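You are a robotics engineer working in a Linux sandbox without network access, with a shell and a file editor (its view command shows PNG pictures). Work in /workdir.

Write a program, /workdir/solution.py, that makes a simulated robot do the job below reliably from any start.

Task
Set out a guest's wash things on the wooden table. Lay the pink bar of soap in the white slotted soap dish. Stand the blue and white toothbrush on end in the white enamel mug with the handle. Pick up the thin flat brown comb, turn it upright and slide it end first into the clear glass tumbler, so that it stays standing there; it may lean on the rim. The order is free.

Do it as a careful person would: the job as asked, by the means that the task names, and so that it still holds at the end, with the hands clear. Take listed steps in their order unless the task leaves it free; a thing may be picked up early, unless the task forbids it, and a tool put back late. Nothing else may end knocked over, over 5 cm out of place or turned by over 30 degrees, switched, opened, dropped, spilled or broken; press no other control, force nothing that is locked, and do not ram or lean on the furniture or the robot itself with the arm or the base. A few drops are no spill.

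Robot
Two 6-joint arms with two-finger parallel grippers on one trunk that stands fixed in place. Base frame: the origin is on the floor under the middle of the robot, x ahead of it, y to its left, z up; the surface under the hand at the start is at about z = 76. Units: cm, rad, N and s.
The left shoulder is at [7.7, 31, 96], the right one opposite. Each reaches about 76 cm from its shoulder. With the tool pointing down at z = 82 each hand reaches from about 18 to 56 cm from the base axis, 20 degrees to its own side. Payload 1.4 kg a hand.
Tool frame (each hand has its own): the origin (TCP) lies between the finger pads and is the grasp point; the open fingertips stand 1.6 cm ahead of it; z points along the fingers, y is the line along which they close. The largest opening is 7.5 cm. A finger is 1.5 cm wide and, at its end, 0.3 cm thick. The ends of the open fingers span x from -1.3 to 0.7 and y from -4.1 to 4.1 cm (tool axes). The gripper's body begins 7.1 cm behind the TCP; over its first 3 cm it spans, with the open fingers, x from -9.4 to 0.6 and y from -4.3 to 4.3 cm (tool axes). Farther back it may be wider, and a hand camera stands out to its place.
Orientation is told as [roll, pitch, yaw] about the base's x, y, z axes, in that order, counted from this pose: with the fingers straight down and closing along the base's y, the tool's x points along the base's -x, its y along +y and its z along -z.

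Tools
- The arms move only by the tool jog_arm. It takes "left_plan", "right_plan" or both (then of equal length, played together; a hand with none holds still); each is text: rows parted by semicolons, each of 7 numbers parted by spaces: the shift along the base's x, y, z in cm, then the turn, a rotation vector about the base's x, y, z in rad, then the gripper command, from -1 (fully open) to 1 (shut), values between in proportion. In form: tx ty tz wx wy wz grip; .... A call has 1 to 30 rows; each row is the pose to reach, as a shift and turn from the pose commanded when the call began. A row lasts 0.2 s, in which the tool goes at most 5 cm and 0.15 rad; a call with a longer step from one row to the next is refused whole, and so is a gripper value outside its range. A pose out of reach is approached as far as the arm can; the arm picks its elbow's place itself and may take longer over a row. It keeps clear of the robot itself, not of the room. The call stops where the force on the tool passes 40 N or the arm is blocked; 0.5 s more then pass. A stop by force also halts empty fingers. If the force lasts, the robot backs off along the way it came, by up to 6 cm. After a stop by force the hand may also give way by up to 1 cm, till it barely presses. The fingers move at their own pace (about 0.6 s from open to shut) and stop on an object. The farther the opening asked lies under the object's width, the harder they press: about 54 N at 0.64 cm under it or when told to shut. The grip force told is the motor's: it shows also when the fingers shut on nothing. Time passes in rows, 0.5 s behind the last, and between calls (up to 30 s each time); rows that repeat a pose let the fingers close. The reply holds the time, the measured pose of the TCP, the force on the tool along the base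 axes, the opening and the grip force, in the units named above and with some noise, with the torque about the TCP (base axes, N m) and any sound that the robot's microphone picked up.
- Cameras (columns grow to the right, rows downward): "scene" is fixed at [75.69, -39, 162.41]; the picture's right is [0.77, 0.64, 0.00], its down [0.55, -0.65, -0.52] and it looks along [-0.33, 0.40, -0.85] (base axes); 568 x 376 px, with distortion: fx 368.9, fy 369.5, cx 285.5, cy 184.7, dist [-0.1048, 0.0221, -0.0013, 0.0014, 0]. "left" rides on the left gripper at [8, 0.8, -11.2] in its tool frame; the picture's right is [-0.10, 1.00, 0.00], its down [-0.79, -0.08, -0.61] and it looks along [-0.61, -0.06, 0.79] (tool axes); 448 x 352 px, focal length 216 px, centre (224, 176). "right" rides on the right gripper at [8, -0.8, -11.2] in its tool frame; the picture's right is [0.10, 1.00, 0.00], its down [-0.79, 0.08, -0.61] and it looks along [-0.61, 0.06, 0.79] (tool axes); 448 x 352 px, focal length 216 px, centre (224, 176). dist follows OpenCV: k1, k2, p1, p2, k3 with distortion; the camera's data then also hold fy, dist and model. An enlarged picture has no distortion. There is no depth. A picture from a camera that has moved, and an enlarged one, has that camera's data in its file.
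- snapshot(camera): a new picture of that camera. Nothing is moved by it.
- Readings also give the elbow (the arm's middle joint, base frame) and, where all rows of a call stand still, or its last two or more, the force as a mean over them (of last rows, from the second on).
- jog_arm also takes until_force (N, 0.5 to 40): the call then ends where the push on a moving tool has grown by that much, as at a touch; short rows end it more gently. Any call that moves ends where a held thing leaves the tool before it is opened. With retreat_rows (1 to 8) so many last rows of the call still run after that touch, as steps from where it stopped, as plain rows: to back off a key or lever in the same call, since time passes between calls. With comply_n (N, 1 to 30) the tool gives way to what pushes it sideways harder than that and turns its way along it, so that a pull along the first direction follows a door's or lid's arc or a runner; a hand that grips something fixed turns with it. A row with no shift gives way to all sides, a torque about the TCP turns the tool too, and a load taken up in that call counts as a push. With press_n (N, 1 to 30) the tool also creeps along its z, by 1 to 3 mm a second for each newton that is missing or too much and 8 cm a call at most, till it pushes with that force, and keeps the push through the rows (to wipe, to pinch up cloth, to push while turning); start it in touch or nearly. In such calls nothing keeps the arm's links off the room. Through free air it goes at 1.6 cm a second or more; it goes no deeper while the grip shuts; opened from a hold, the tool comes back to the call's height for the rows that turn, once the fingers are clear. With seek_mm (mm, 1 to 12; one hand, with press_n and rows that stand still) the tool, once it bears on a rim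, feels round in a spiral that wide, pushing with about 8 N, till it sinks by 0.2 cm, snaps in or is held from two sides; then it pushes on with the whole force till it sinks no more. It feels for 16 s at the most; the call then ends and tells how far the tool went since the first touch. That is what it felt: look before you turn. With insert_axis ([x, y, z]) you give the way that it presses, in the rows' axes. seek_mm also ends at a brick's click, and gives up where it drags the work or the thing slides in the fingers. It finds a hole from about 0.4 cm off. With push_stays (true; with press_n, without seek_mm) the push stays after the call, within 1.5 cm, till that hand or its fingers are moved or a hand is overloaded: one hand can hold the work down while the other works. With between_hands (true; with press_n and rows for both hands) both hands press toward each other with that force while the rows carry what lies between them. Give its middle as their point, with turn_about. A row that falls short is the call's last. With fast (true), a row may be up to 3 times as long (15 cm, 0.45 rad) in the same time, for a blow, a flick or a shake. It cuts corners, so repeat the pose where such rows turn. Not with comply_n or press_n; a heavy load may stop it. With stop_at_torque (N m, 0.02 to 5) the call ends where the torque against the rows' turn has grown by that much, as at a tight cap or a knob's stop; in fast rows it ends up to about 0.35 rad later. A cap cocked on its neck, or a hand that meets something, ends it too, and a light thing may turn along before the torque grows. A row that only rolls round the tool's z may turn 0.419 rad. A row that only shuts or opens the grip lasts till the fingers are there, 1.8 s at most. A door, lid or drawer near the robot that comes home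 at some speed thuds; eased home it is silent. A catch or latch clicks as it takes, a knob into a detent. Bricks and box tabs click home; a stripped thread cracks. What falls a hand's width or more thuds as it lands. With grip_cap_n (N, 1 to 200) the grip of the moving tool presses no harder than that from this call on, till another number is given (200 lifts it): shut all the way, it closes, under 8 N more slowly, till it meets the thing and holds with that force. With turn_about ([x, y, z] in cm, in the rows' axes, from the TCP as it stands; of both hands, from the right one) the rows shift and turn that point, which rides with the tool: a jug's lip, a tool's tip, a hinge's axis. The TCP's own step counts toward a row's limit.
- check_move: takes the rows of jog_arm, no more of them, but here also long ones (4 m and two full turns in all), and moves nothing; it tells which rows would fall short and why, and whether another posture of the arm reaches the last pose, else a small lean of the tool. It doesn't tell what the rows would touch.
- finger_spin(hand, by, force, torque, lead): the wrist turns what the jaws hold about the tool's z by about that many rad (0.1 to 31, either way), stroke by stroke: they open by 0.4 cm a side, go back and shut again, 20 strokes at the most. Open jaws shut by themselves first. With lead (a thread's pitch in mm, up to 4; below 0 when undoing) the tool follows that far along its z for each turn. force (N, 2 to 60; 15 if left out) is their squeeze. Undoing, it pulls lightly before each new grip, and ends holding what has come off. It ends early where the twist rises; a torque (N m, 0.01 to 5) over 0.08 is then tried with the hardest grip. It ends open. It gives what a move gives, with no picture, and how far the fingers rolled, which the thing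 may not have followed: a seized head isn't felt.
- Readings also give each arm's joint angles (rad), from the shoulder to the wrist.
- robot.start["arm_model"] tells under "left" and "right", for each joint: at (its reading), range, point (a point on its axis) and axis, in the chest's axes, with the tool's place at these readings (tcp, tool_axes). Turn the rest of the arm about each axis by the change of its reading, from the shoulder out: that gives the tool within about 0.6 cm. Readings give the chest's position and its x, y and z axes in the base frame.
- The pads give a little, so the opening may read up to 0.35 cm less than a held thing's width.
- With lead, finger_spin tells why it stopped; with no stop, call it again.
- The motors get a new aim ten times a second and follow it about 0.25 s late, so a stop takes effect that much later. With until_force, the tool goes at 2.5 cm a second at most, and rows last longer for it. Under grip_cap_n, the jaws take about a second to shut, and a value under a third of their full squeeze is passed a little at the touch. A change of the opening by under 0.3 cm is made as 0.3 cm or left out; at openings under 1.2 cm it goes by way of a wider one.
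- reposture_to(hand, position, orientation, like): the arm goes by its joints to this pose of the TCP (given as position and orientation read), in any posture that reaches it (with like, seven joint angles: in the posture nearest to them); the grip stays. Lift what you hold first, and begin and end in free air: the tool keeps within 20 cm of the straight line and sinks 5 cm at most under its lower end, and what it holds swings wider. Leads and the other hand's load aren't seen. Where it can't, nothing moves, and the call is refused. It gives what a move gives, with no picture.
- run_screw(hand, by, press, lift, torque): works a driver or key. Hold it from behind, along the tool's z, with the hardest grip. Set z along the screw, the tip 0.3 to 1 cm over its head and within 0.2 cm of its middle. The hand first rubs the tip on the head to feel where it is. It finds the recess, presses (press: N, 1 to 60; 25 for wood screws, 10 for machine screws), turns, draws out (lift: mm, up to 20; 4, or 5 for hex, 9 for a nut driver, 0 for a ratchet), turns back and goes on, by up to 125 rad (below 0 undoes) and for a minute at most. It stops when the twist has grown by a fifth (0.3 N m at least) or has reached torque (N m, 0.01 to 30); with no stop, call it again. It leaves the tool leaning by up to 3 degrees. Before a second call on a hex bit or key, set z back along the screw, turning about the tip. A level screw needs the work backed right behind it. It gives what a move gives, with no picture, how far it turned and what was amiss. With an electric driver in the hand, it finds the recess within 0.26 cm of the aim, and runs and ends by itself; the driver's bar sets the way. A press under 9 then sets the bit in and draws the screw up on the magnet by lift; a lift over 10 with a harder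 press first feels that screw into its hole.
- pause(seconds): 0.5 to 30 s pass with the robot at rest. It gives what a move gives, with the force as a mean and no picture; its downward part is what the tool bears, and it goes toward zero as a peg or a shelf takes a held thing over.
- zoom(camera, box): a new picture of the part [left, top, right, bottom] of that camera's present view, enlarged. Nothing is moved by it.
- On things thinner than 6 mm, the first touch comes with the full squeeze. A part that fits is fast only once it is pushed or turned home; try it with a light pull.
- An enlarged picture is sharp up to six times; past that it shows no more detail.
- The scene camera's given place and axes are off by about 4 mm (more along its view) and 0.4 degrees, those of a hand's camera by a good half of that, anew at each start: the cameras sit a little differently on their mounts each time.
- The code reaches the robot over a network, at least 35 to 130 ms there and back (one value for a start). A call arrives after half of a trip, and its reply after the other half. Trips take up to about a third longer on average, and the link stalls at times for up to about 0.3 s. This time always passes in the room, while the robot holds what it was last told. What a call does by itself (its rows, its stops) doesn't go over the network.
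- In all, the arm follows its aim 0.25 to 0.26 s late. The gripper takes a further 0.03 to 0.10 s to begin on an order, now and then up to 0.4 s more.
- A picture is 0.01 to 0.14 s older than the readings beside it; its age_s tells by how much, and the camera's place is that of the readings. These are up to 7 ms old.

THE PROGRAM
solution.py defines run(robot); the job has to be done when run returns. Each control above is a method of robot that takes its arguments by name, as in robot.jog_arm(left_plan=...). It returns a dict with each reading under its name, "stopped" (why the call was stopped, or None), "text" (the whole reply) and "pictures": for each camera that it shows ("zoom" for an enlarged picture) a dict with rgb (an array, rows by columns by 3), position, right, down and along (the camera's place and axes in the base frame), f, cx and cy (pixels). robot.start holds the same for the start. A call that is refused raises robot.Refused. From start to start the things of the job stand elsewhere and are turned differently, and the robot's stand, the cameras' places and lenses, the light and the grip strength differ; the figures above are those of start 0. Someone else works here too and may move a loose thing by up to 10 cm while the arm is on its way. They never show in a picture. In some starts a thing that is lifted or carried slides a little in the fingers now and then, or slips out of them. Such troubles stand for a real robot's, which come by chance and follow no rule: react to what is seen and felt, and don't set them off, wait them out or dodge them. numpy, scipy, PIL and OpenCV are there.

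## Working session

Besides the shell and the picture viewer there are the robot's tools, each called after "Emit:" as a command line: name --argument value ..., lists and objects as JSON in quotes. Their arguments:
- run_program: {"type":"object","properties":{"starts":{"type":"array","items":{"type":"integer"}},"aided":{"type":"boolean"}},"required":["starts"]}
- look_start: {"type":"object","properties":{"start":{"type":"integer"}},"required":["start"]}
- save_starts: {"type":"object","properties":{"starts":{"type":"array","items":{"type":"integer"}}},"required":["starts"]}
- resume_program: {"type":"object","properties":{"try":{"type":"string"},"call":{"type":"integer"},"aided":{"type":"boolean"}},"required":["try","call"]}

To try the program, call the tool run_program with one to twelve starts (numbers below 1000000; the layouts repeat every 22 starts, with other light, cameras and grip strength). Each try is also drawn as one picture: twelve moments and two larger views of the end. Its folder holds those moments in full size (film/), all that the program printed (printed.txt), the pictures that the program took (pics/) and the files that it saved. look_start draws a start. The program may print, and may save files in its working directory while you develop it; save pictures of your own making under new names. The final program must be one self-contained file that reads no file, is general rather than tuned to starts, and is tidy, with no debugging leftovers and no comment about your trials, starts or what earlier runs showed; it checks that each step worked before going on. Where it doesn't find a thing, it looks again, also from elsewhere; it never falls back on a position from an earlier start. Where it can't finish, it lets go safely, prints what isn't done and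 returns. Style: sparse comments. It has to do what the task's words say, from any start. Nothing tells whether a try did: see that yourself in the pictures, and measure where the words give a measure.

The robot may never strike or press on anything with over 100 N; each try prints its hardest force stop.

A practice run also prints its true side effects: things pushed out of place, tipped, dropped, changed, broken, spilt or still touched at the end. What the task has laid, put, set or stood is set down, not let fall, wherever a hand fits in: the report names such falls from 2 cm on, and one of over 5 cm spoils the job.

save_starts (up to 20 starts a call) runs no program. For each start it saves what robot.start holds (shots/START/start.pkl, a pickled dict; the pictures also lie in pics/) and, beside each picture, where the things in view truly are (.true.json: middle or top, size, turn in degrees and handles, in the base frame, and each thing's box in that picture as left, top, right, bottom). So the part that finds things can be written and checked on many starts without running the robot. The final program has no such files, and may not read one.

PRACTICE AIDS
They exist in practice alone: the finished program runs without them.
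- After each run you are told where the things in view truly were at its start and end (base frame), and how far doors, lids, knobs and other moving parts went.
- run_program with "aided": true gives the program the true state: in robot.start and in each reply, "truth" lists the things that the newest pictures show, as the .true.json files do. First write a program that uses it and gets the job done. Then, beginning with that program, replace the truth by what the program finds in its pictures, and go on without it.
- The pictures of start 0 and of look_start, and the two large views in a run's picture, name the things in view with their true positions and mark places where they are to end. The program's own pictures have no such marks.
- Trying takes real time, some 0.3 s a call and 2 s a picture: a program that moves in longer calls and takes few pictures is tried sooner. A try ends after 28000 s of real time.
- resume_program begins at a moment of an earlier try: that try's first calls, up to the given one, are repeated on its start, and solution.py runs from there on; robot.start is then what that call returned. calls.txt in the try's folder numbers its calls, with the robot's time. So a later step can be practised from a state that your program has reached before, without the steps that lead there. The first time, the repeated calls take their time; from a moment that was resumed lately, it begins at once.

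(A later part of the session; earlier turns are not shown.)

```bash
cd /workdir && cat src/h_job.py
```

```text
# ---------------------------------------------------------------- the job

SURVEY = [(25, 22, 101, -10, 0), (33, 12, 97, -95, -5), (50, 14, 98, -20, 22), (42, 22, 97, 65, 12)]
LOOKOUTS = grid([24, 42, 58], [-8, 14, -30, 34], [TABLE + 2])
GAPS = {"soap": (5.0, 6.0), "toothbrush": (0.45, 1.7), "comb": (3.4, 4.3)}
SURE = {"soap": 0.42, "toothbrush": 0.3, "comb": 0.3}
SQUEEZE = 30
GUARD = 18


def apart(name, a, b):
    """How far the ends of a thing move between two of its poses."""
    ends = grid([-0.5, 0.5], [0], [0]) * SIZES[name] * (PATTERNS[name].period > 0)
    turns = [np.eye(4)] + [HALF_TURN] * (PATTERNS[name].period == np.pi)
    return min(norm(apply(a, ends) - apply(b @ t, ends)).max() for t in turns)


def aligned(where, like):
    return where if where[:3, 0] @ like[:3, 0] > 0 else where @ HALF_TURN


def seated(name, where, home):
    """Whether a thing in this pose rests on the floor of its home."""
    floor = TABLE + FLOORS[HOMES[name]]
    if name == "soap":
        x, y = (inverse(home) @ where)[:2, 3]
        return abs(x) < 1.9 and abs(y) < 1.5 and where[2, 3] < floor + SOAP[2] / 2 + 0.7 and where[2, 2] > 0.95
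    foot = (where @ shift(-SIZES[name][0] / 2))[:3, 3]
    return norm(foot[:2] - home[:2, 3]) < 4.8 and foot[2] < floor + 1.2 and where[2, 0] > 0.62


class Job:
    def __init__(self, robot):
        self.rig = Rig(robot)
        self.eyes, self.world, self.arms = Eyes(self.rig), self.rig.world, self.rig.arms
        self.things, self.done = self.world.things, set()

    def park(self, *arms):
        for arm in arms:
            if norm(arm.q - PARK) > 0.15:
                arm.opening = FULL_GAP
                arm.travel(PARK)

    def locate(self, name, looks, radius=None):
        """Update a thing's place from the looks, within the radius of its last place or anywhere."""
        looks, before = [look for look in looks if look], self.things.get(name)
        if not looks:
            return False
        score, place = search(name, looks, before[:2, 3] if radius else None, radius)
        where = resting(name, place)
        same = before is not None and apart(name, where, before) < 1.0
        if score < PATTERNS[name].least * (0.65 if same else 1.0):
            return False
        if HOMES.get(name) in self.things:
            offsets = norm((apply(where, BALLS[name][0]) - self.things[HOMES[name]][:3, 3])[:, :2])
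            if name != "soap" and offsets.min() < 3.5:
                return False
            if name == "soap" and self.world.distance_to("dish", apply(where, BALLS[name][0])).min() < 0.5:
                where = fit(name, looks, raised(where, 1.0), raised(where, 1.0), np.repeat([1.2, 0.25], 3))[1]
        self.things[name] = aligned(where, before) if same else where
        return True

    def find(self, name):
        """Look for a thing near its last place, then on the whole table, then with the hands' cameras."""
        self.park(*self.arms)
        last = self.things.get(name)
        if last is not None and self.locate(name, [self.eyes.scene(surroundings(last, 16, SIZES[name][2]))], 22):
            return
        looks = [self.eyes.whole_table()]
        if self.locate(name, looks):
            return
        points = LOOKOUTS if last is None else np.r_[[last[:3, 3]], LOOKOUTS[np.argsort(norm(LOOKOUTS - last[:3, 3]))]]
        for point in points:
            looks.append(self.eyes.watch(point, self.arms))
            self.park(*self.arms)
            if looks[-1] and (self.locate(name, looks[-1:]) or self.locate(name, looks)):
                return
        raise Lost(f"the {name} was not found")

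    def survey(self):
        self.park(*self.arms)
        looks = [self.eyes.whole_table()]
        for name in ("comb", "tumbler"):
            self.locate(name, looks)
        self.eyes.grain = GrainMap([self.eyes.bare(view) for view in looks[0].views])
        self.things.clear()
        for arm in self.arms:
            arm.opening = FULL_GAP
            for x, y, z, yaw, lean in SURVEY:
                tool = shift(x, y * arm.side, z) @ turn("z", np.radians(yaw) * arm.side) @ turn("y", -np.radians(lean)) @ DOWN
                with reported():
                    arm.travel(solve(arm.side, tool)[0])
                    arm.rest()
                    looks.append(self.eyes.hand(arm))
            self.park(arm)
        looks = [look for look in looks if look]
        for name in SIZES:
            if not self.locate(name, looks):
                with reported():
                    self.find(name)
        self.world.carve(looks)

    def choose(self, name):
        for margin in (1.0, 2.5, 4.0):
            self.world.update(margin)
            found = plan(self.rig, name, {arm: pick_options(arm, name) for arm in self.arms})
            if found:
                return found[0]
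        raise Trouble(f"there is no way to take the {name} to the {HOMES[name]}")

    def still_there(self, name, arm):
        """Look at a thing under the hand again; tells whether it lies where it was thought to lie."""
        before = self.things[name]
        if not (self.locate(name, [self.eyes.hand(arm)], 22)
                or self.locate(name, [self.eyes.scene(surroundings(before, 18, 3))], 22)):
            raise Trouble(f"the {name} is no longer seen")
        return apart(name, self.things[name], before) < 1.2

    def approach(self, name):
        """Bring an open hand to just above a thing, following it if it is moved; gives the way and the grasp."""
        for _ in range(5):
            way = self.choose(name)
            arm = way.arm
            self.park(self.rig.other(arm))
            arm.opening = OPENINGS[name]
            above = raised(way.frame @ way.grip, APPROACH)
            arm.travel(arm.calibration.joints(above)[0])
            arm.settle(above, 0.4, 1)
            if not self.still_there(name, arm):
                continue
            target = aligned(self.things[name], way.frame) @ way.grip
            low = raised(target, SIZES[name][2] + 1.0)
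            arm.line(raised(target, APPROACH - 1.0), low, step=2.0)
            arm.settle(low, 0.2, 2)
            if self.still_there(name, arm):
                return way, aligned(self.things[name], way.frame) @ way.grip
            arm.line(raised(target, APPROACH))
        raise Trouble(f"the {name} does not lie still")

    @staticmethod
    def touch_down(arm, target):
        """Lower the fingertips until the table holds them up."""
        arm.line(raised(target, 0.5), step=1.0)
        arm.settle(raised(target, 0.5), rounds=3)
        for depth in (1.1, 0.5, 0.5):
            height = arm.tool[2, 3]
            arm.send([raised(arm.aim, -depth * share) for share in (0.4, 0.8, 1, 1)])
            if height - arm.tool[2, 3] < depth - 0.3 and arm.tool[2, 3] < target[2, 3] + 0.25:
                break

    @staticmethod
    def holds(arm):
        return arm.load is not None and GAPS[arm.load[0]][0] < arm.gap < GAPS[arm.load[0]][1]

    def pick(self, name):
        way, target = self.approach(name)
        arm = way.arm
        if name == "soap":
            arm.line(target, step=1.0, until_force=GUARD)
            arm.settle(target, rounds=2)
        else:
            self.touch_down(arm, target)
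        arm.set_fingers(0.0, grip_cap_n=SQUEEZE)
        arm.load = name, inverse(way.grip)
        where = self.things.pop(name)
        if not self.holds(arm):
            raise Trouble(f"the fingers missed the {name}")
        out = max(PLATFORM[0][0, 3] + PLATFORM[1][0] / 2 + 2.5 - apply(where, BALLS[name][0])[:, 0].min(), 0.0)
        arm.line(raised(target, 1.3), shift(out, 0, 1.3) @ target, shift(out, 0, APPROACH) @ target)
        return way

    def choose_held(self, arm, aside=False):
        name = arm.load[0]
        found = [] if aside else plan(self.rig, name, held_options(arm))
        found = found or ways(arm, name, held_options(arm)[arm], free_spots(self.world, name, arm.tool), None)
        if not found:
            raise Trouble(f"there is no place to set the {name} down")
        return found[0]

    def inspect(self, arm, home):
        """See where the home stands now and how the load sits in the fingers."""
        name, held = arm.load
        points = apply(arm.tool @ held, BALLS[name][0])
        looks = [self.eyes.hand(arm), self.eyes.scene(np.r_[points + 3, points - 3])]
        if home:
            wide = self.eyes.scene(surroundings(self.things[home], 14, SIZES[home][2]))
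            sights = [looks[:1], [wide]] if name == "soap" else [[wide]]
            found = any(self.locate(home, sight, 19) for sight in sights)
            if not found or (name != "soap" and looks[1].shows(points[:len(points) // 2]) < 0.5):
                other = self.rig.other(arm)
                looks.append(self.eyes.watch(raised(self.things[home], SIZES[home][2] / 2)[:3, 3], [other], 0.75))
                found = self.locate(home, looks[-1:], 19) or self.locate(home, [wide, looks[-1]], 19) or found
                self.park(other)
            if not found:
                raise Trouble(f"the {home} is no longer seen")
        score, seen = fit_in_hand(name, looks, arm.tool, held)
        if not self.holds(arm):
            raise Trouble(f"the {name} has slipped out")
        if score > 0.25:
            arm.load = name, pose(seen[:3, 3], held[:3, :3]) if name == "soap" else seen

    def carry(self, name, way):
        """Bring the load above its place, planning anew if the place moves or the load slides; gives the way."""
        arm = way.arm
        for _ in range(5):
            hover = descent(self.world, name, way.home, way.rest)[0] @ way.grip
            arm.travel(arm.calibration.joints(hover)[0])
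            arm.settle(hover, 0.4, 1)
            before = self.things.get(way.home)
            self.inspect(arm, way.home)
            moved = np.eye(4) if before is None else aligned(self.things[way.home], before) @ inverse(before)
            now = way._replace(grip=inverse(arm.load[1]), rest=moved @ way.rest)
            change = difference(now.rest @ now.grip, way.rest @ way.grip)
            if norm(change[:3]) < 1.3 and norm(change[3:]) < 0.1:
                return now
            way = self.choose_held(arm)
        raise Trouble(f"the {name} could not be brought to rest above its place")

    def set_down(self, name, way):
        arm, target = way.arm, way.rest @ way.grip
        _, ready, entered = (where @ way.grip for where in descent(self.world, name, way.home, way.rest))
        arm.line(ready)
        arm.settle(ready, 0.2, 2)
        if way.home:
            before = self.things[way.home]
            self.locate(way.home, [self.eyes.scene(surroundings(before, 14, SIZES[way.home][2]))], 19)
            if apart(way.home, self.things[way.home], before) > 1.5:
                raise Trouble(f"the {way.home} was moved")
        with suppress(Stopped):
            arm.line(entered, target, step=1.0, until_force=GUARD)
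            arm.settle(target, 0.2, 1)
        if self.holds(arm) and norm((arm.tool - target)[:3, 3]) > 1.6:
            arm.line(entered if arm.tool[2, 3] < entered[2, 3] else ready, raised(ready, 1.0))
            raise Trouble(f"the {name} did not go down")
        self.things[name], arm.load = arm.tool @ arm.load[1], None
        arm.set_fingers(RELEASES[name])
        arm.line(withdrawn(name, way.home, target))

    def confirm(self, name, looks=()):
        """Whether the thing is seen to rest in its home, if need be also from a hand."""
        home = HOMES[name]
        looks = [*looks, self.eyes.scene(surroundings(self.things[home], 10, SIZES[name][0]))]
        for slope in (0.7, 0.2, None):
            looks = [look for look in looks if look]
            if name == "soap" or len(looks) > 1:
                self.locate(home, looks, 14)
                score, where = fit_in_home(name, looks, self.things[home])
                if score > SURE[name] and seated(name, where, self.things[home]):
                    self.things[name] = where
                    return True
            if slope:
                self.park(*self.arms)
                looks.append(self.eyes.watch(raised(self.things[home], SIZES[home][2] / 2)[:3, 3], self.arms, slope))
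        return False

    def recover(self):
        """Empty the hands that have lost their load, and lift them clear."""
        for arm in self.arms:
            arm.rest()
            if norm(arm.q - PARK) < 0.15 or self.holds(arm):
                continue
            if arm.load:
                name, where = arm.load[0], arm.tool @ arm.load[1]
                self.things[name], arm.load = resting(name, (*where[:2, 3], np.arctan2(where[1, 0], where[0, 0]))), None
                arm.set_fingers(max(arm.gap + 1.2, 2.5))
            with suppress(Trouble):
                arm.line(raised(arm.tool @ shift(z=-3.0), 3.0))

    def attempt(self, name, doubt):
        """One go at taking a thing home; with doubt, it may be there already."""
        holder = next((arm for arm in self.arms if arm.load), None)
        if holder:
            way = self.choose_held(holder)
        else:
            self.find(HOMES[name])
            if doubt and self.confirm(name):
                return True
            self.find(name)
            way = self.pick(name)
        way = self.carry(name, way)
        self.set_down(name, way)
        return bool(way.home) and self.confirm(name, [self.eyes.hand(way.arm)])

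    def let_go(self):
        """Lay down whatever is still held."""
        for arm in self.arms:
            for _ in range(3):
                if arm.load:
                    with reported(self.recover):
                        name, way = arm.load[0], self.choose_held(arm, aside=True)
                        arm.travel(arm.calibration.joints(raised(way.rest @ way.grip, APPROACH))[0])
                        self.set_down(name, way)

    def deliver(self, name):
        for count in range(6):
            with reported(self.recover) as outcome:
                if self.attempt(name, count > 0 or name in self.tried):
                    self.done.add(name)
                    break
            if isinstance(outcome.trouble, Lost):
                break
        self.tried.add(name)
        self.let_go()

    def review(self):
        """With the hands out of the way, see that what was done still holds."""
        for name in sorted(self.done):
            self.park(*self.arms)
            where = self.things[name]
            look = self.eyes.scene(surroundings(where, 10, SIZES[name][0]))
            score = fit(name, [look], where, where, np.repeat([0.25, 0.03], 3))[0]
            if score < 0.7 * SURE[name] and not self.confirm(name):
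                self.done.discard(name)

    def run(self):
        self.tried = set()
        with reported():
            self.survey()
            for _ in range(2):
                for name in HOMES:
                    if name not in self.done:
                        self.deliver(name)
                with reported(self.recover):
                    self.review()
                if len(self.done) == len(HOMES):
                    break
        for arm in self.arms:
            with reported():
                self.park(arm)
        for name, home in HOMES.items():
            print(f"The {name} is in the {home}." if name in self.done else f"Not done: the {name} was not seen in the {home}.")


class reported:
    """Prints a trouble instead of passing it on, and then runs the remedy."""

    def __init__(self, remedy=None):
        self.remedy, self.trouble = remedy, None

    def __enter__(self):
        return self

    def __exit__(self, kind, error, trace):
        if not isinstance(error, Trouble):
            return False
        print(f"Trouble: {error}.")
        self.trouble = error
        if self.remedy:
            with suppress(Trouble):
                self.remedy()
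        return True


def run(robot):
    Job(robot).run()
```

```bash
cd /workdir && cat src/c_find.py src/d_fit.py src/d_world.py
```

```text
# ---------------------------------------------------------------- finding things

SOAP = np.array([8.7, 5.7, 3.0])
DISH = np.array([12.5, 9.0, 2.4])
COMB = np.array([17.5, 4.0, 0.4])
BRUSH = np.array([19.0, 1.5, 1.2])
WOOD = np.float32([1.0, 0.735, 0.42])


class Look:
    """Views from one camera at one moment, with the gains that give the wood its usual colour."""

    def __init__(self, views, gains=None):
        self.views, self.gains = views, gains
        if gains is None:
            wood = np.concatenate([v.rgb[wood_mask(v.rgb) & (v.clear > 0)][::7] for v in views])
            colour = np.median(wood, 0) if len(wood) > 300 else 125 * WOOD
            self.gains = np.clip(WOOD * colour[0] / colour, 0.9, 1.1) / colour[0]


class Cues(dict):
    """Soft colour classes, edges and thin dark lines of a picture, each made when first asked for."""

    def __init__(self, rgb):
        super().__init__()
        self.rgb = blur(rgb, 0.8) + 0.02

    def __missing__(self, name):
        r, g, b = cv2.split(self.rgb)
        warmth, hue = (r - b) / r, (g - b) / np.maximum(r - b, 0.02)
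        if name == "pink":
            value = ramp((b - g) / r, -0.1, -0.02) * ramp((r - g) / r, 0.1, 0.18) * ramp(g / r, 0.42, 0.52)
        elif name == "white":
            value = ramp(warmth, 0.3, 0.17) * ramp(g, 0.45, 0.7) * ramp(abs(g - r) / r, 0.22, 0.12)
        elif name == "blue":
            value = ramp((b - r) / b, 0.05, 0.28) * ramp((b - g) / b, 0.05, 0.18) * ramp(b, 0.12, 0.25)
        elif name == "brown":
            value = ramp(warmth, 0.53, 0.42) * ramp(warmth, 0.06, 0.16) * ramp(r, 1.15, 0.9) * ramp(hue, 0.85, 0.65)
        elif name == "dull":
            value = -1.6 * np.log(np.maximum(r - b, 0) + 0.08) * ramp(warmth, 0.0, 0.15)
        elif name == "wood":
            value = ramp(warmth + 0.25 * ramp(r, 0.8, 1.2), 0.38, 0.52) * ramp(abs(hue - 0.55), 0.3, 0.2)
        else:
            kind, part = name.rsplit(" ", 1)
            a, c, floor = self.slopes(kind, r, g, b)
            size = np.hypot(a, c) + floor
            self[kind + " 0"], self[kind + " 1"] = a / size, c / size
            return self[name]
        self[name] = value
        return value

    @staticmethod
    def slopes(kind, r, g, b):
        if kind == "line":
            level = blur(np.log(r + g), 0.8)
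            xx, yy, xy = (cv2.Sobel(level, -1, *order, scale=0.25) for order in ((0, 2), (2, 0), (1, 1)))
            darker = 2 * ramp(blur(r + g, 5), 0.45, 0.75) - 1  # a rim is lighter than a black ground
            return (xx - yy) * darker, 2 * xy * darker, 0.012
        level = {"pale edge": lambda: -np.log(b), "dull edge": lambda: np.log(np.maximum(r - b, 0) + 0.08),
                 "pink edge": lambda: (2 * g - r - b) / r}[kind]()
        return *(cv2.Sobel(blur(level, 0.8), -1, *order, scale=0.125) for order in ((0, 1), (1, 0))), 0.03


def outline(length, width, corner, count=72):
    """Evenly spread points on a rounded rectangle, and their outward normals."""
    angles = np.concatenate([np.linspace(k, k + 1, 12) for k in range(4)] + [[4]]) * np.pi / 2
    signs = np.repeat([(1, 1), (-1, 1), (-1, -1), (1, -1), (1, 1)], [12, 12, 12, 12, 1], 0)
    dense = signs * [length / 2 - corner, width / 2 - corner] + corner * np.c_[np.cos(angles), np.sin(angles)]
    way = np.r_[0, np.cumsum(norm(np.diff(dense, axis=0)))]
    at = (np.arange(count) + 0.5) * way[-1] / count
    angles = np.interp(at, way, angles)
    return np.c_[np.interp(at, way, dense[:, 0]), np.interp(at, way, dense[:, 1])], np.c_[np.cos(angles), np.sin(angles)]


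def patch(x0, x1, half_width):
    return grid(np.linspace(x0, x1, int((x1 - x0) / 0.45) + 2), np.linspace(-half_width, half_width, int(half_width / 0.3) + 2))


def circle(radius):
    return outline(2 * radius, 2 * radius, radius)


class Pattern:
    """What a thing looks like in the plane at its height: colour regions, and an edge or line round it."""

    def __init__(self, height, period, least, regions, contour=None):
        self.z, self.period, self.least = TABLE + height, period, least
        self.regions, self.contour = regions, contour

    def cue_names(self):
        names = {region[0] for region in self.regions}
        return names | ({self.contour[0] + " 0", self.contour[0] + " 1"} if self.contour else set())

    def probes(self, yaw, with_contour=True):
        """(cue, points, weights) for the thing turned by yaw."""
        spin = np.array([[np.cos(yaw), np.sin(yaw)], [-np.sin(yaw), np.cos(yaw)]])
        out = [(cue, points @ spin, np.full(len(points), weight / len(points))) for cue, points, weight in self.regions]
        if self.contour and with_contour:
            kind, (points, normals), weight = self.contour
            angle = (np.arctan2(normals[:, 1], normals[:, 0]) + yaw) * (2 if kind == "line" else 1)
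            out += [(f"{kind} {i}", points @ spin, part(angle) * weight / len(points))
                    for i, part in enumerate((np.cos, np.sin))]
        return out


def brush_pattern():
    beside = np.r_[patch(-9, 9, 0) + [0, 1.5], patch(-9, 9, 0) - [0, 1.5]]
    return Pattern(0.6, 2 * np.pi, 0.6, [
        ("blue", patch(-6.8, -0.4, 0.35), 0.6), ("white", np.r_[patch(-9.1, -7.6, 0.2), patch(0.5, 9, 0.1)], 0.4),
        ("blue", np.r_[beside, patch(-9.5, -7.6, 0.2), patch(0.5, 4, 0.1)], -0.8), ("white", beside, -0.3)])


PATTERNS = {
    "soap": Pattern(1.6, np.pi, 0.6, [("pink", patch(-3.5, 3.5, 2.1), 0.8), ("pink", outline(11.5, 8.5, 3.5)[0], -0.8)],
                    ("pink edge", outline(8.8, 5.8, 2.0), 0.3)),
    "dish": Pattern(DISH[2], np.pi, 0.8, [("white", patch(-5, 5, 3.3), 0.5), ("pink", patch(-5, 5, 3.3), 0.45),
                                          ("white", outline(15.5, 12, 4)[0], -0.5)],
                    ("pale edge", outline(12.5, 9.0, 2.4), 0.7)),
    "toothbrush": brush_pattern(),
    "comb": Pattern(0.3, np.pi, 0.6, [("brown", patch(-8.2, 8.2, 1.5), 0.5), ("brown", outline(19.3, 5.8, 1)[0], -0.5)],
                    ("dull edge", outline(17.5, 3.9, 0.4), 0.7)),
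    "mug": Pattern(7.9, 0, 0.62, [("white", circle(3.7)[0], 0.2), ("wood", circle(3.4)[0], -0.4),
                                  ("blue", np.r_[circle(3.2)[0], circle(5.4)[0]], -0.6)], ("line", circle(4.33), 1.0)),
    "tumbler": Pattern(9.1, 0, 0.42, [("white", circle(3.2)[0], -0.6), ("blue", circle(3.2)[0], -0.5)],
                       ("line", circle(3.89), 1.0)),
}


def evidence(pattern, looks, area):
    """The pattern's cues in its plane, averaged over the looks."""
    maps, total = dict.fromkeys(pattern.cue_names(), 0.0), 0.0
    for look in looks:
        rgb, sharp = area.flatten(look.views, pattern.z)
        cues, weight = Cues(rgb * look.gains), cv2.erode(sharp, disc(5))
        maps = {name: value + cues[name] * weight for name, value in maps.items()}
        total = total + weight
    return {name: value / np.maximum(total, 0.5) for name, value in maps.items()}, total


def candidates(pattern, maps, area, count):
    """The best places (x, y, yaw) of a search over the whole area."""
    step = 3 if pattern.period else 1
    cell, yaws = area.cell * step, np.arange(0, pattern.period or 0.1, 0.105)
    small = {name: blur(value, 0.4 * step)[::step, ::step].copy() for name, value in maps.items()}
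    half, scores = int((11.0 if pattern.period else 6.0) / cell), []
    for yaw in yaws:
        kernels = {}
        for cue, points, weights in pattern.probes(yaw, step == 1):
            index = np.round(points / cell).astype(int) + half
            np.add.at(kernels.setdefault(cue, np.zeros((2 * half + 1,) * 2, np.float32)), tuple(index.T), weights)
        scores.append(sum(cv2.filter2D(small[cue], -1, k, borderType=cv2.BORDER_CONSTANT) for cue, k in kernels.items()))
    best, which, out = np.max(scores, 0), np.argmax(scores, 0), []
    for _ in range(count):
        row, column = np.unravel_index(np.argmax(best), best.shape)
        out.append(np.r_[area.low + cell * np.array([row, column]), yaws[which[row, column]]])
        cv2.circle(best, (int(column), int(row)), int(1.5 / cell), -9.0, -1)
    return out


def polish(pattern, maps, area, place):
    """Climb to the best score near a place."""
    for size in (0.25, 0.25, 0.1, 0.04):
        steps = grid(*[np.arange(-4, 5) * size] * 2)
        yaws = place[2] + (np.arange(-4, 5) * size / 7 if pattern.period else np.zeros(1))
        scores = np.array([sum(cv2.remap(maps[cue], area.pixels(points + (place[:2] + steps)[:, None]), None,
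                                         cv2.INTER_LINEAR) @ weights for cue, points, weights in pattern.probes(yaw))
                           for yaw in yaws]) - 0.005 * norm(steps)
        i, j = np.unravel_index(np.argmax(scores), scores.shape)
        place = np.r_[place[:2] + steps[j], yaws[i]]
    return float(scores[i, j]), place


def search(name, looks, near=None, radius=20.0):
    """Score and place (x, y, yaw) of the best match for a thing that lies or stands on the table."""
    pattern = PATTERNS[name]
    low, high = np.array([13.0, -52.0]), np.array([80.0, 50.0])
    if near is not None:
        near = np.clip(near, low, high)
        low, high = np.maximum(near - radius, low), np.minimum(near + radius, high)
    area = Area(low, high, 0.15)
    maps = evidence(pattern, looks, area)[0]
    return max((polish(pattern, maps, area, place) for place in candidates(pattern, maps, area, 4)),
               key=lambda found: found[0])


# ---------------------------------------------------------------- poses of things off the table

# A contour runs through points in the thing's plane, lies `radius` outside them and shows in the cue.
Contour = namedtuple("Contour", "cue weight points normals radius")


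def flanks(cue, weight, xs, ys, radius=0.0):
    """The two sides of a long part whose half width is ys at xs."""
    x = np.linspace(xs[0], xs[-1], int((xs[-1] - xs[0]) / 0.5) + 2)
    normals = np.repeat([(0, 1), (0, -1)], len(x), 0)
    return Contour(cue, weight, np.c_[np.r_[x, x], np.tile(np.interp(x, xs, ys), 2) * normals[:, 1]], normals, radius)


def stroke(cue, weight, start, end, normal):
    points = np.linspace(start, end, int(norm(np.subtract(end, start)) / 0.5) + 4)
    return Contour(cue, weight, points, np.tile(normal, (len(points), 1)), 0.0)


def comb_contours(spine):
    def along(cue, weight, y, normal):
        return stroke(cue, weight, (-8.5, y * spine), (8.5, y * spine), normal)

    return [along("edge", 0.3, 1.97, (0, 1)), along("teeth", 0.25, -1.95, (0, -spine)), along("teeth", 0.2, 0.27, (0, spine)),
            along("stripes", 0.25, -0.85, (0, 1)), stroke("edge", 0.08, (8.75, -1.7), (8.75, 1.7), (1, 0)),
            stroke("edge", 0.08, (-8.75, -1.7), (-8.75, 1.7), (1, 0))]


HANDLE = [-7.0, -4.5, -2.5, -0.3], [0.2, 0.23, 0.17, 0.02], 0.52
NECK = [0.2, 5.0, 6.5, 9.0], [0.12, 0.0, 0.24, 0.24], 0.37
SHAPES = {
    "soap": [[Contour(cue, 0.5, *outline(5.45, 2.3, 0.55, 48), 1.65) for cue in ("pink", "edge")]],
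    "toothbrush": [[flanks("blue", 0.2, *HANDLE), flanks("edge", 0.35, *HANDLE),
                    flanks("white", 0.1, *NECK), flanks("edge", 0.15, *NECK),
                    flanks("white", 0.06, [-9.0, -7.4], [0.1, 0.2], 0.5),
                    stroke("blue", 0.1, (-0.1, -0.3), (-0.1, 0.3), (1, 0)),
                    stroke("blue", 0.05, (-7.2, -0.4), (-7.2, 0.4), (-1, 0)),
                    stroke("white", 0.04, (-9.5, -0.3), (-9.5, 0.3), (-1, 0))]],
    "comb": [comb_contours(1), comb_contours(-1)],
}


class Edges(dict):
    """For a cue and a blur, a map of the direction (complex) and strength of the contours in a view."""

    def __init__(self, view, gains):
        super().__init__()
        self.view, self.cues = view, Cues(view.rgb * gains)
        level = blur(np.sqrt(view.rgb * gains + 0.02), 0.6)
        slope = self.slope(level)
        self.doubled, self.power = (slope ** 2).sum(-1), (abs(slope) ** 2).sum(-1)

    @staticmethod
    def slope(image):
        return cv2.Scharr(image, -1, 1, 0, scale=1 / 32) + 1j * cv2.Scharr(image, -1, 0, 1, scale=1 / 32)

    def __missing__(self, key):
        cue, sigma = key
        if cue in ("edge", "stripes"):
            doubled = np.dstack([self.doubled.real, self.doubled.imag]).astype(np.float32)
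            power = blur(self.power.astype(np.float32), 2.0)[..., None]
            value = blur(doubled / (power + 4e-4) * (0.4 * sigma + 0.3) if cue == "edge" else -doubled / (power + 1e-3), sigma)
        else:
            slope = self.slope(blur(self.cues[cue], sigma)) * -2.5 * np.hypot(sigma, 1.0)
            value = np.dstack([slope.real, slope.imag]).astype(np.float32)
        self[key] = value
        return value

    def score(self, contours, poses, sigma, above):
        """How well the contours show for each pose, and the share of them that lies in the picture."""
        view, total, share = self.view, 0.0, 0.0
        eye = inverse(poses)[:, None, :3] @ view.camera[:, 3]
        for cue, weight, points, normals, radius in contours:
            points = np.pad(points, ((0, 0), (0, 1)))
            ray = points - eye
            out = np.cross(np.c_[-normals[:, 1], normals[:, 0], 0 * normals[:, 0]], ray) * np.sign(ray[..., 2:])
            length = norm(out) / norm(ray)
            out /= norm(out)[..., None] + 1e-9
            (uv, depth), (beyond, _) = (view.project(apply(poses, points + out * r)) for r in (radius, radius + 0.1))
            length *= cv2.remap(view.sight, uv.astype(np.float32), None, cv2.INTER_NEAREST) > depth
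            length *= apply(poses, points)[..., 2] > above
            way = (beyond - uv) @ [1, 1j]
            way /= abs(way) + 1e-9

            def sample(kind, away=0.0, twice=True):
                at = uv + away * np.dstack([way.real, way.imag])
                value = cv2.remap(self[kind, sigma], at.astype(np.float32), None, cv2.INTER_LINEAR) @ [1, 1j]
                return (value.conj() * way ** (1 + twice)).real

            if cue == "teeth":
                value = np.maximum(sample("stripes", -1.0 - sigma), 0) - np.maximum(sample("stripes", 1.0 + sigma), 0)
            else:
                value = sample(cue, twice=cue in ("edge", "stripes"))
            total += weight * (np.clip(value, -0.3, 1.0) * length).mean(1)
            share += weight * length.mean(1)
        return total / (share + 0.1), share


def fit(name, looks, nominal, pivot, spread, seeds=None, above=0.0, more=()):
    """The match (0 to 1) and the pose that fit best; spread is how far it may shift and turn in the frame pivot."""
    near = apply(nominal, BALLS[name][0])
    edges = [Edges(view, look.gains) for look in looks if look for view in look.views if view.shows(near).any()]
    if not edges:
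        return 0.0, nominal
    random, found = np.random.default_rng(0), []

    def poses(steps):
        return pivot @ from_vector(steps) @ inverse(pivot) @ nominal

    for shape in SHAPES[name]:
        contours = [*shape, *more]
        if seeds is None:
            steps = random.normal(size=(600, 6)) * spread * random.uniform(0.1, 1.4, (600, 1))
        else:
            steps = difference(inverse(pivot) @ seeds @ inverse(nominal) @ pivot, np.eye(4))
        weights = np.array([e.score(contours, poses(steps[::7]), 3, above)[1].mean() for e in edges])
        for sigma, size in zip((5, 5, 3, 3, 3, 1.5, 1.5, 1.5, 0.8, 0.8, 0.8, 0.8, 0.8), 0.35 * 0.77 ** np.arange(13)):
            scores = weights @ [e.score(contours, poses(steps), sigma, above)[0] for e in edges]
            order = np.argsort(0.006 * ((steps / spread) ** 2).sum(1) - scores)[:20]
            best, (a, b) = steps[order], random.integers(0, 20, (2, 200))
            noise = random.normal(size=(200, 6)) * np.minimum(spread, [0.8, 0.8, 0.8, 0.15, 0.15, 0.25]) * size
            steps = np.r_[best, np.repeat(best, 10, 0) + 0.4 * (best[a] - best[b]) * random.integers(0, 2, (200, 1)) + noise]
        found.append((scores[order[0]] / max(weights.sum(), 0.3), poses(best[0])))
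    return max(found, key=lambda f: f[0])


def fit_on_table(name, looks, where):
    more = [Contour("brown", 0.9, *outline(17.5, 3.9, 0.4), 0.0)] if name == "comb" else []
    return fit(name, looks, where, where, np.array([0.6, 0.5, 0.04, 0.01, 0.004, 0.05]), more=more)


def fit_in_hand(name, looks, tool, held):
    """Small slides are the rule; a wide search over slides and swings between the pads has to match better."""
    pads = tool @ shift(z=1.0)
    score, where = fit(name, looks, tool @ held, pads, np.array([0.7, 0.12, 0.25, 0.025, 0.2, 0.025]))
    swing, along, across = grid(np.arange(-1.2, 1.21, 0.06), np.arange(-3.6, 3.7, 0.6), [-1.2, -0.6, 0, 0.5]).T
    seeds = pads @ turn("y", swing) @ shift(z=across - 1.0) @ held @ shift(along)
    wide = fit(name, looks, tool @ held, pads, np.array([2.0, 0.12, 1.2, 0.025, 0.6, 0.025]), seeds)
    score, where = wide if wide[0] > score + 0.04 else (score, where)
    return score, inverse(tool) @ where


def fit_in_home(name, looks, home):
    floor = shift(*home[:2, 3], TABLE + FLOORS[HOMES[name]])
    if name == "soap":
        nominal = floor @ shift(z=SOAP[2] / 2) @ pose(rotation=home[:3, :3])
        return fit(name, looks, nominal, nominal, np.array([1.5, 1.2, 0.5, 0.15, 0.15, 0.25]))
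    upright = turn("y", -np.pi / 2) @ shift(SIZES[name][0] / 2)
    heading, tilt, skew = grid(np.arange(48) * np.pi / 24, np.radians(np.arange(0, 45, 4)), [0, -0.15, 0.15, -0.3, 0.3]).T
    foot = np.maximum(PLAY[name] - 7.8 * np.tan(tilt), -PLAY[name])
    seeds = floor @ turn("z", heading) @ shift(PLAY[name]) @ turn("z", skew) @ shift(foot - PLAY[name]) @ turn("y", tilt) @ upright
    return fit(name, looks, floor @ upright, floor, np.array([3.0, 3.0, 0.15, 0.8, 0.8, 9.0]), seeds, TABLE + 9.0 * (name == "comb"))

# ---------------------------------------------------------------- obstacles

SIZES = {"soap": SOAP, "dish": DISH, "toothbrush": BRUSH, "comb": COMB,
         "mug": np.array([8.8, 8.8, 8.0]), "tumbler": np.array([8.0, 8.0, 9.2])}
HOMES = {"soap": "dish", "toothbrush": "mug", "comb": "tumbler"}
FLOORS = {"dish": 1.0, "mug": 0.4, "tumbler": 1.2}
BALLS = {"soap": (grid([-2.5, 0, 2.5], [-1.1, 1.1], [0]), 1.8),
         "toothbrush": (grid(np.linspace(-8.8, 8.8, 12), [0], [0]), 0.8),
         "comb": (grid(np.linspace(-8.1, 8.1, 10), [-1.3, 1.3], [0]), 0.8)}
MUG_HANDLE = 7.5
PLATFORM = shift(2.0, 0.0, 82.7), np.array([28.2, 86.6, 6.2])
MAST = shift(0.0, 0.0, 120.0), np.array([7.0, 7.0, 80.0])


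def resting(name, place):
    """Pose of the middle of a thing that rests on the table at (x, y, yaw)."""
    return shift(place[0], place[1], TABLE + SIZES[name][2] / 2) @ turn("z", place[2])


def box_distance(points, where, size):
    d = np.abs((points - where[:3, 3]) @ where[:3, :3]) - size / 2
    return norm(np.maximum(d, 0)) + np.minimum(d.max(-1), 0)


def cylinder_distance(points, where, radius, height):
    d = np.stack([norm(points[..., :2] - where[:2, 3]) - radius, points[..., 2] - TABLE - height], -1)
    return norm(np.maximum(d, 0)) + np.minimum(d.max(-1), 0)


def ball_distance(points, centres, radii):
    square = (points ** 2).sum(-1)[..., None] + (centres ** 2).sum(-1)[..., None, :] - 2 * points @ np.swapaxes(centres, -1, -2)
    return (np.sqrt(np.maximum(square, 0)) - radii).min(-1)


def blocked(eyes, points, centres, radii):
    """The share of the points that the balls hide from each eye."""
    ray = (points - eyes[..., None, :])[..., None, :]
    to_ball = (centres - eyes[..., None, :])[..., None, :, :]
    along = np.clip((to_ball * ray).sum(-1) / (ray ** 2).sum(-1), 0, 1)
    return (norm(along[..., None] * ray - to_ball) < radii).any(-1).mean(-1)


class World:
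    """The six things of the job as simple solids, and all else on the table as a distance field."""

    def __init__(self):
        self.things, self.area = {}, Area(WORK_LOW, WORK_HIGH, 1.0)
        ahead = self.area.points(0)[..., 0]
        self.heights, self.top = np.select([ahead > 68, ahead > 14], [22.0, 9.5]), ahead > 18
        self.update(0.0)

    def update(self, margin):
        """Rebuild the field, taking the table to be bare within the margin round each known thing."""
        heights = self.heights.copy()
        for name in self.things:
            heights[self.distance_to(name, self.area.points(TABLE + 0.5)) < margin] = 0
        heights = ndimage.grey_opening(heights, 3)
        solid = np.arange(48) < heights[..., None]
        solid[0, 0, 0] = True
        self.field = ndimage.distance_transform_edt(~solid) - 1.0
        return heights

    def carve(self, looks):
        """Space is free wherever a camera sees bare wood through it."""
        levels = np.arange(0.0, 27.0, 1.5)
        points = np.concatenate([self.area.points(TABLE + z) for z in levels])
        woods, seen = 0, 0
        for look in looks:
            masks = [cv2.morphologyEx((Cues(v.rgb * look.gains)["wood"] > 0.6) * v.clear, cv2.MORPH_CLOSE, disc(3))
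                     for v in look.views]
            woods += np.any([v.sample(cv2.erode(m, disc(5)), points) > 0.9 for v, m in zip(look.views, masks)], 0)
            seen += np.any([v.sample(v.clear, self.area.points(TABLE)) > 0.9 for v in look.views], 0)
        woods = woods.reshape((len(levels),) + self.area.shape)
        woods[-1] = 1
        labels = ndimage.label(ndimage.binary_opening(woods[0], disc(7)))[0]
        wood = np.argwhere(labels == np.argmax(np.bincount(labels.ravel())[1:]) + 1)[:, ::-1]
        top = np.zeros(self.area.shape, np.uint8)
        cv2.fillConvexPoly(top, cv2.convexHull(np.r_[wood, wood + [0, 30]].astype(np.int32)), 1)
        self.top = ndimage.binary_erosion(top, iterations=2, border_value=1) & (self.area.points(0)[..., 0] > 18)
        self.heights = np.maximum(levels[np.argmax(woods > 0, 0)], 4.0 * (woods[0] < 0.3 * seen)) * self.top
        self.heights = self.update(3.0)

    def distance_to(self, name, points):
        if name == "table":
            return points[..., 2] - TABLE
        where, size = self.things[name], SIZES[name]
        if name == "mug":
            return np.minimum(cylinder_distance(points, where, size[0] / 2, size[2]),
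                              cylinder_distance(points, where, MUG_HANDLE, size[2] - 0.9))
        if name == "tumbler":
            return cylinder_distance(points, where, size[0] / 2, size[2])
        return box_distance(points, where, size)

    def distance(self, points, skip=()):
        index = np.moveaxis(points - [*self.area.low, TABLE + 0.5], -1, 0)
        out = ndimage.map_coordinates(self.field, index, order=1, mode="nearest")
        out = np.hypot(np.maximum(out, 0), np.maximum(-index[0], 0)) + np.minimum(out, 0)
        for name in {"table", *self.things} - set(skip):
            out = np.minimum(out, self.distance_to(name, points))
        return out
```

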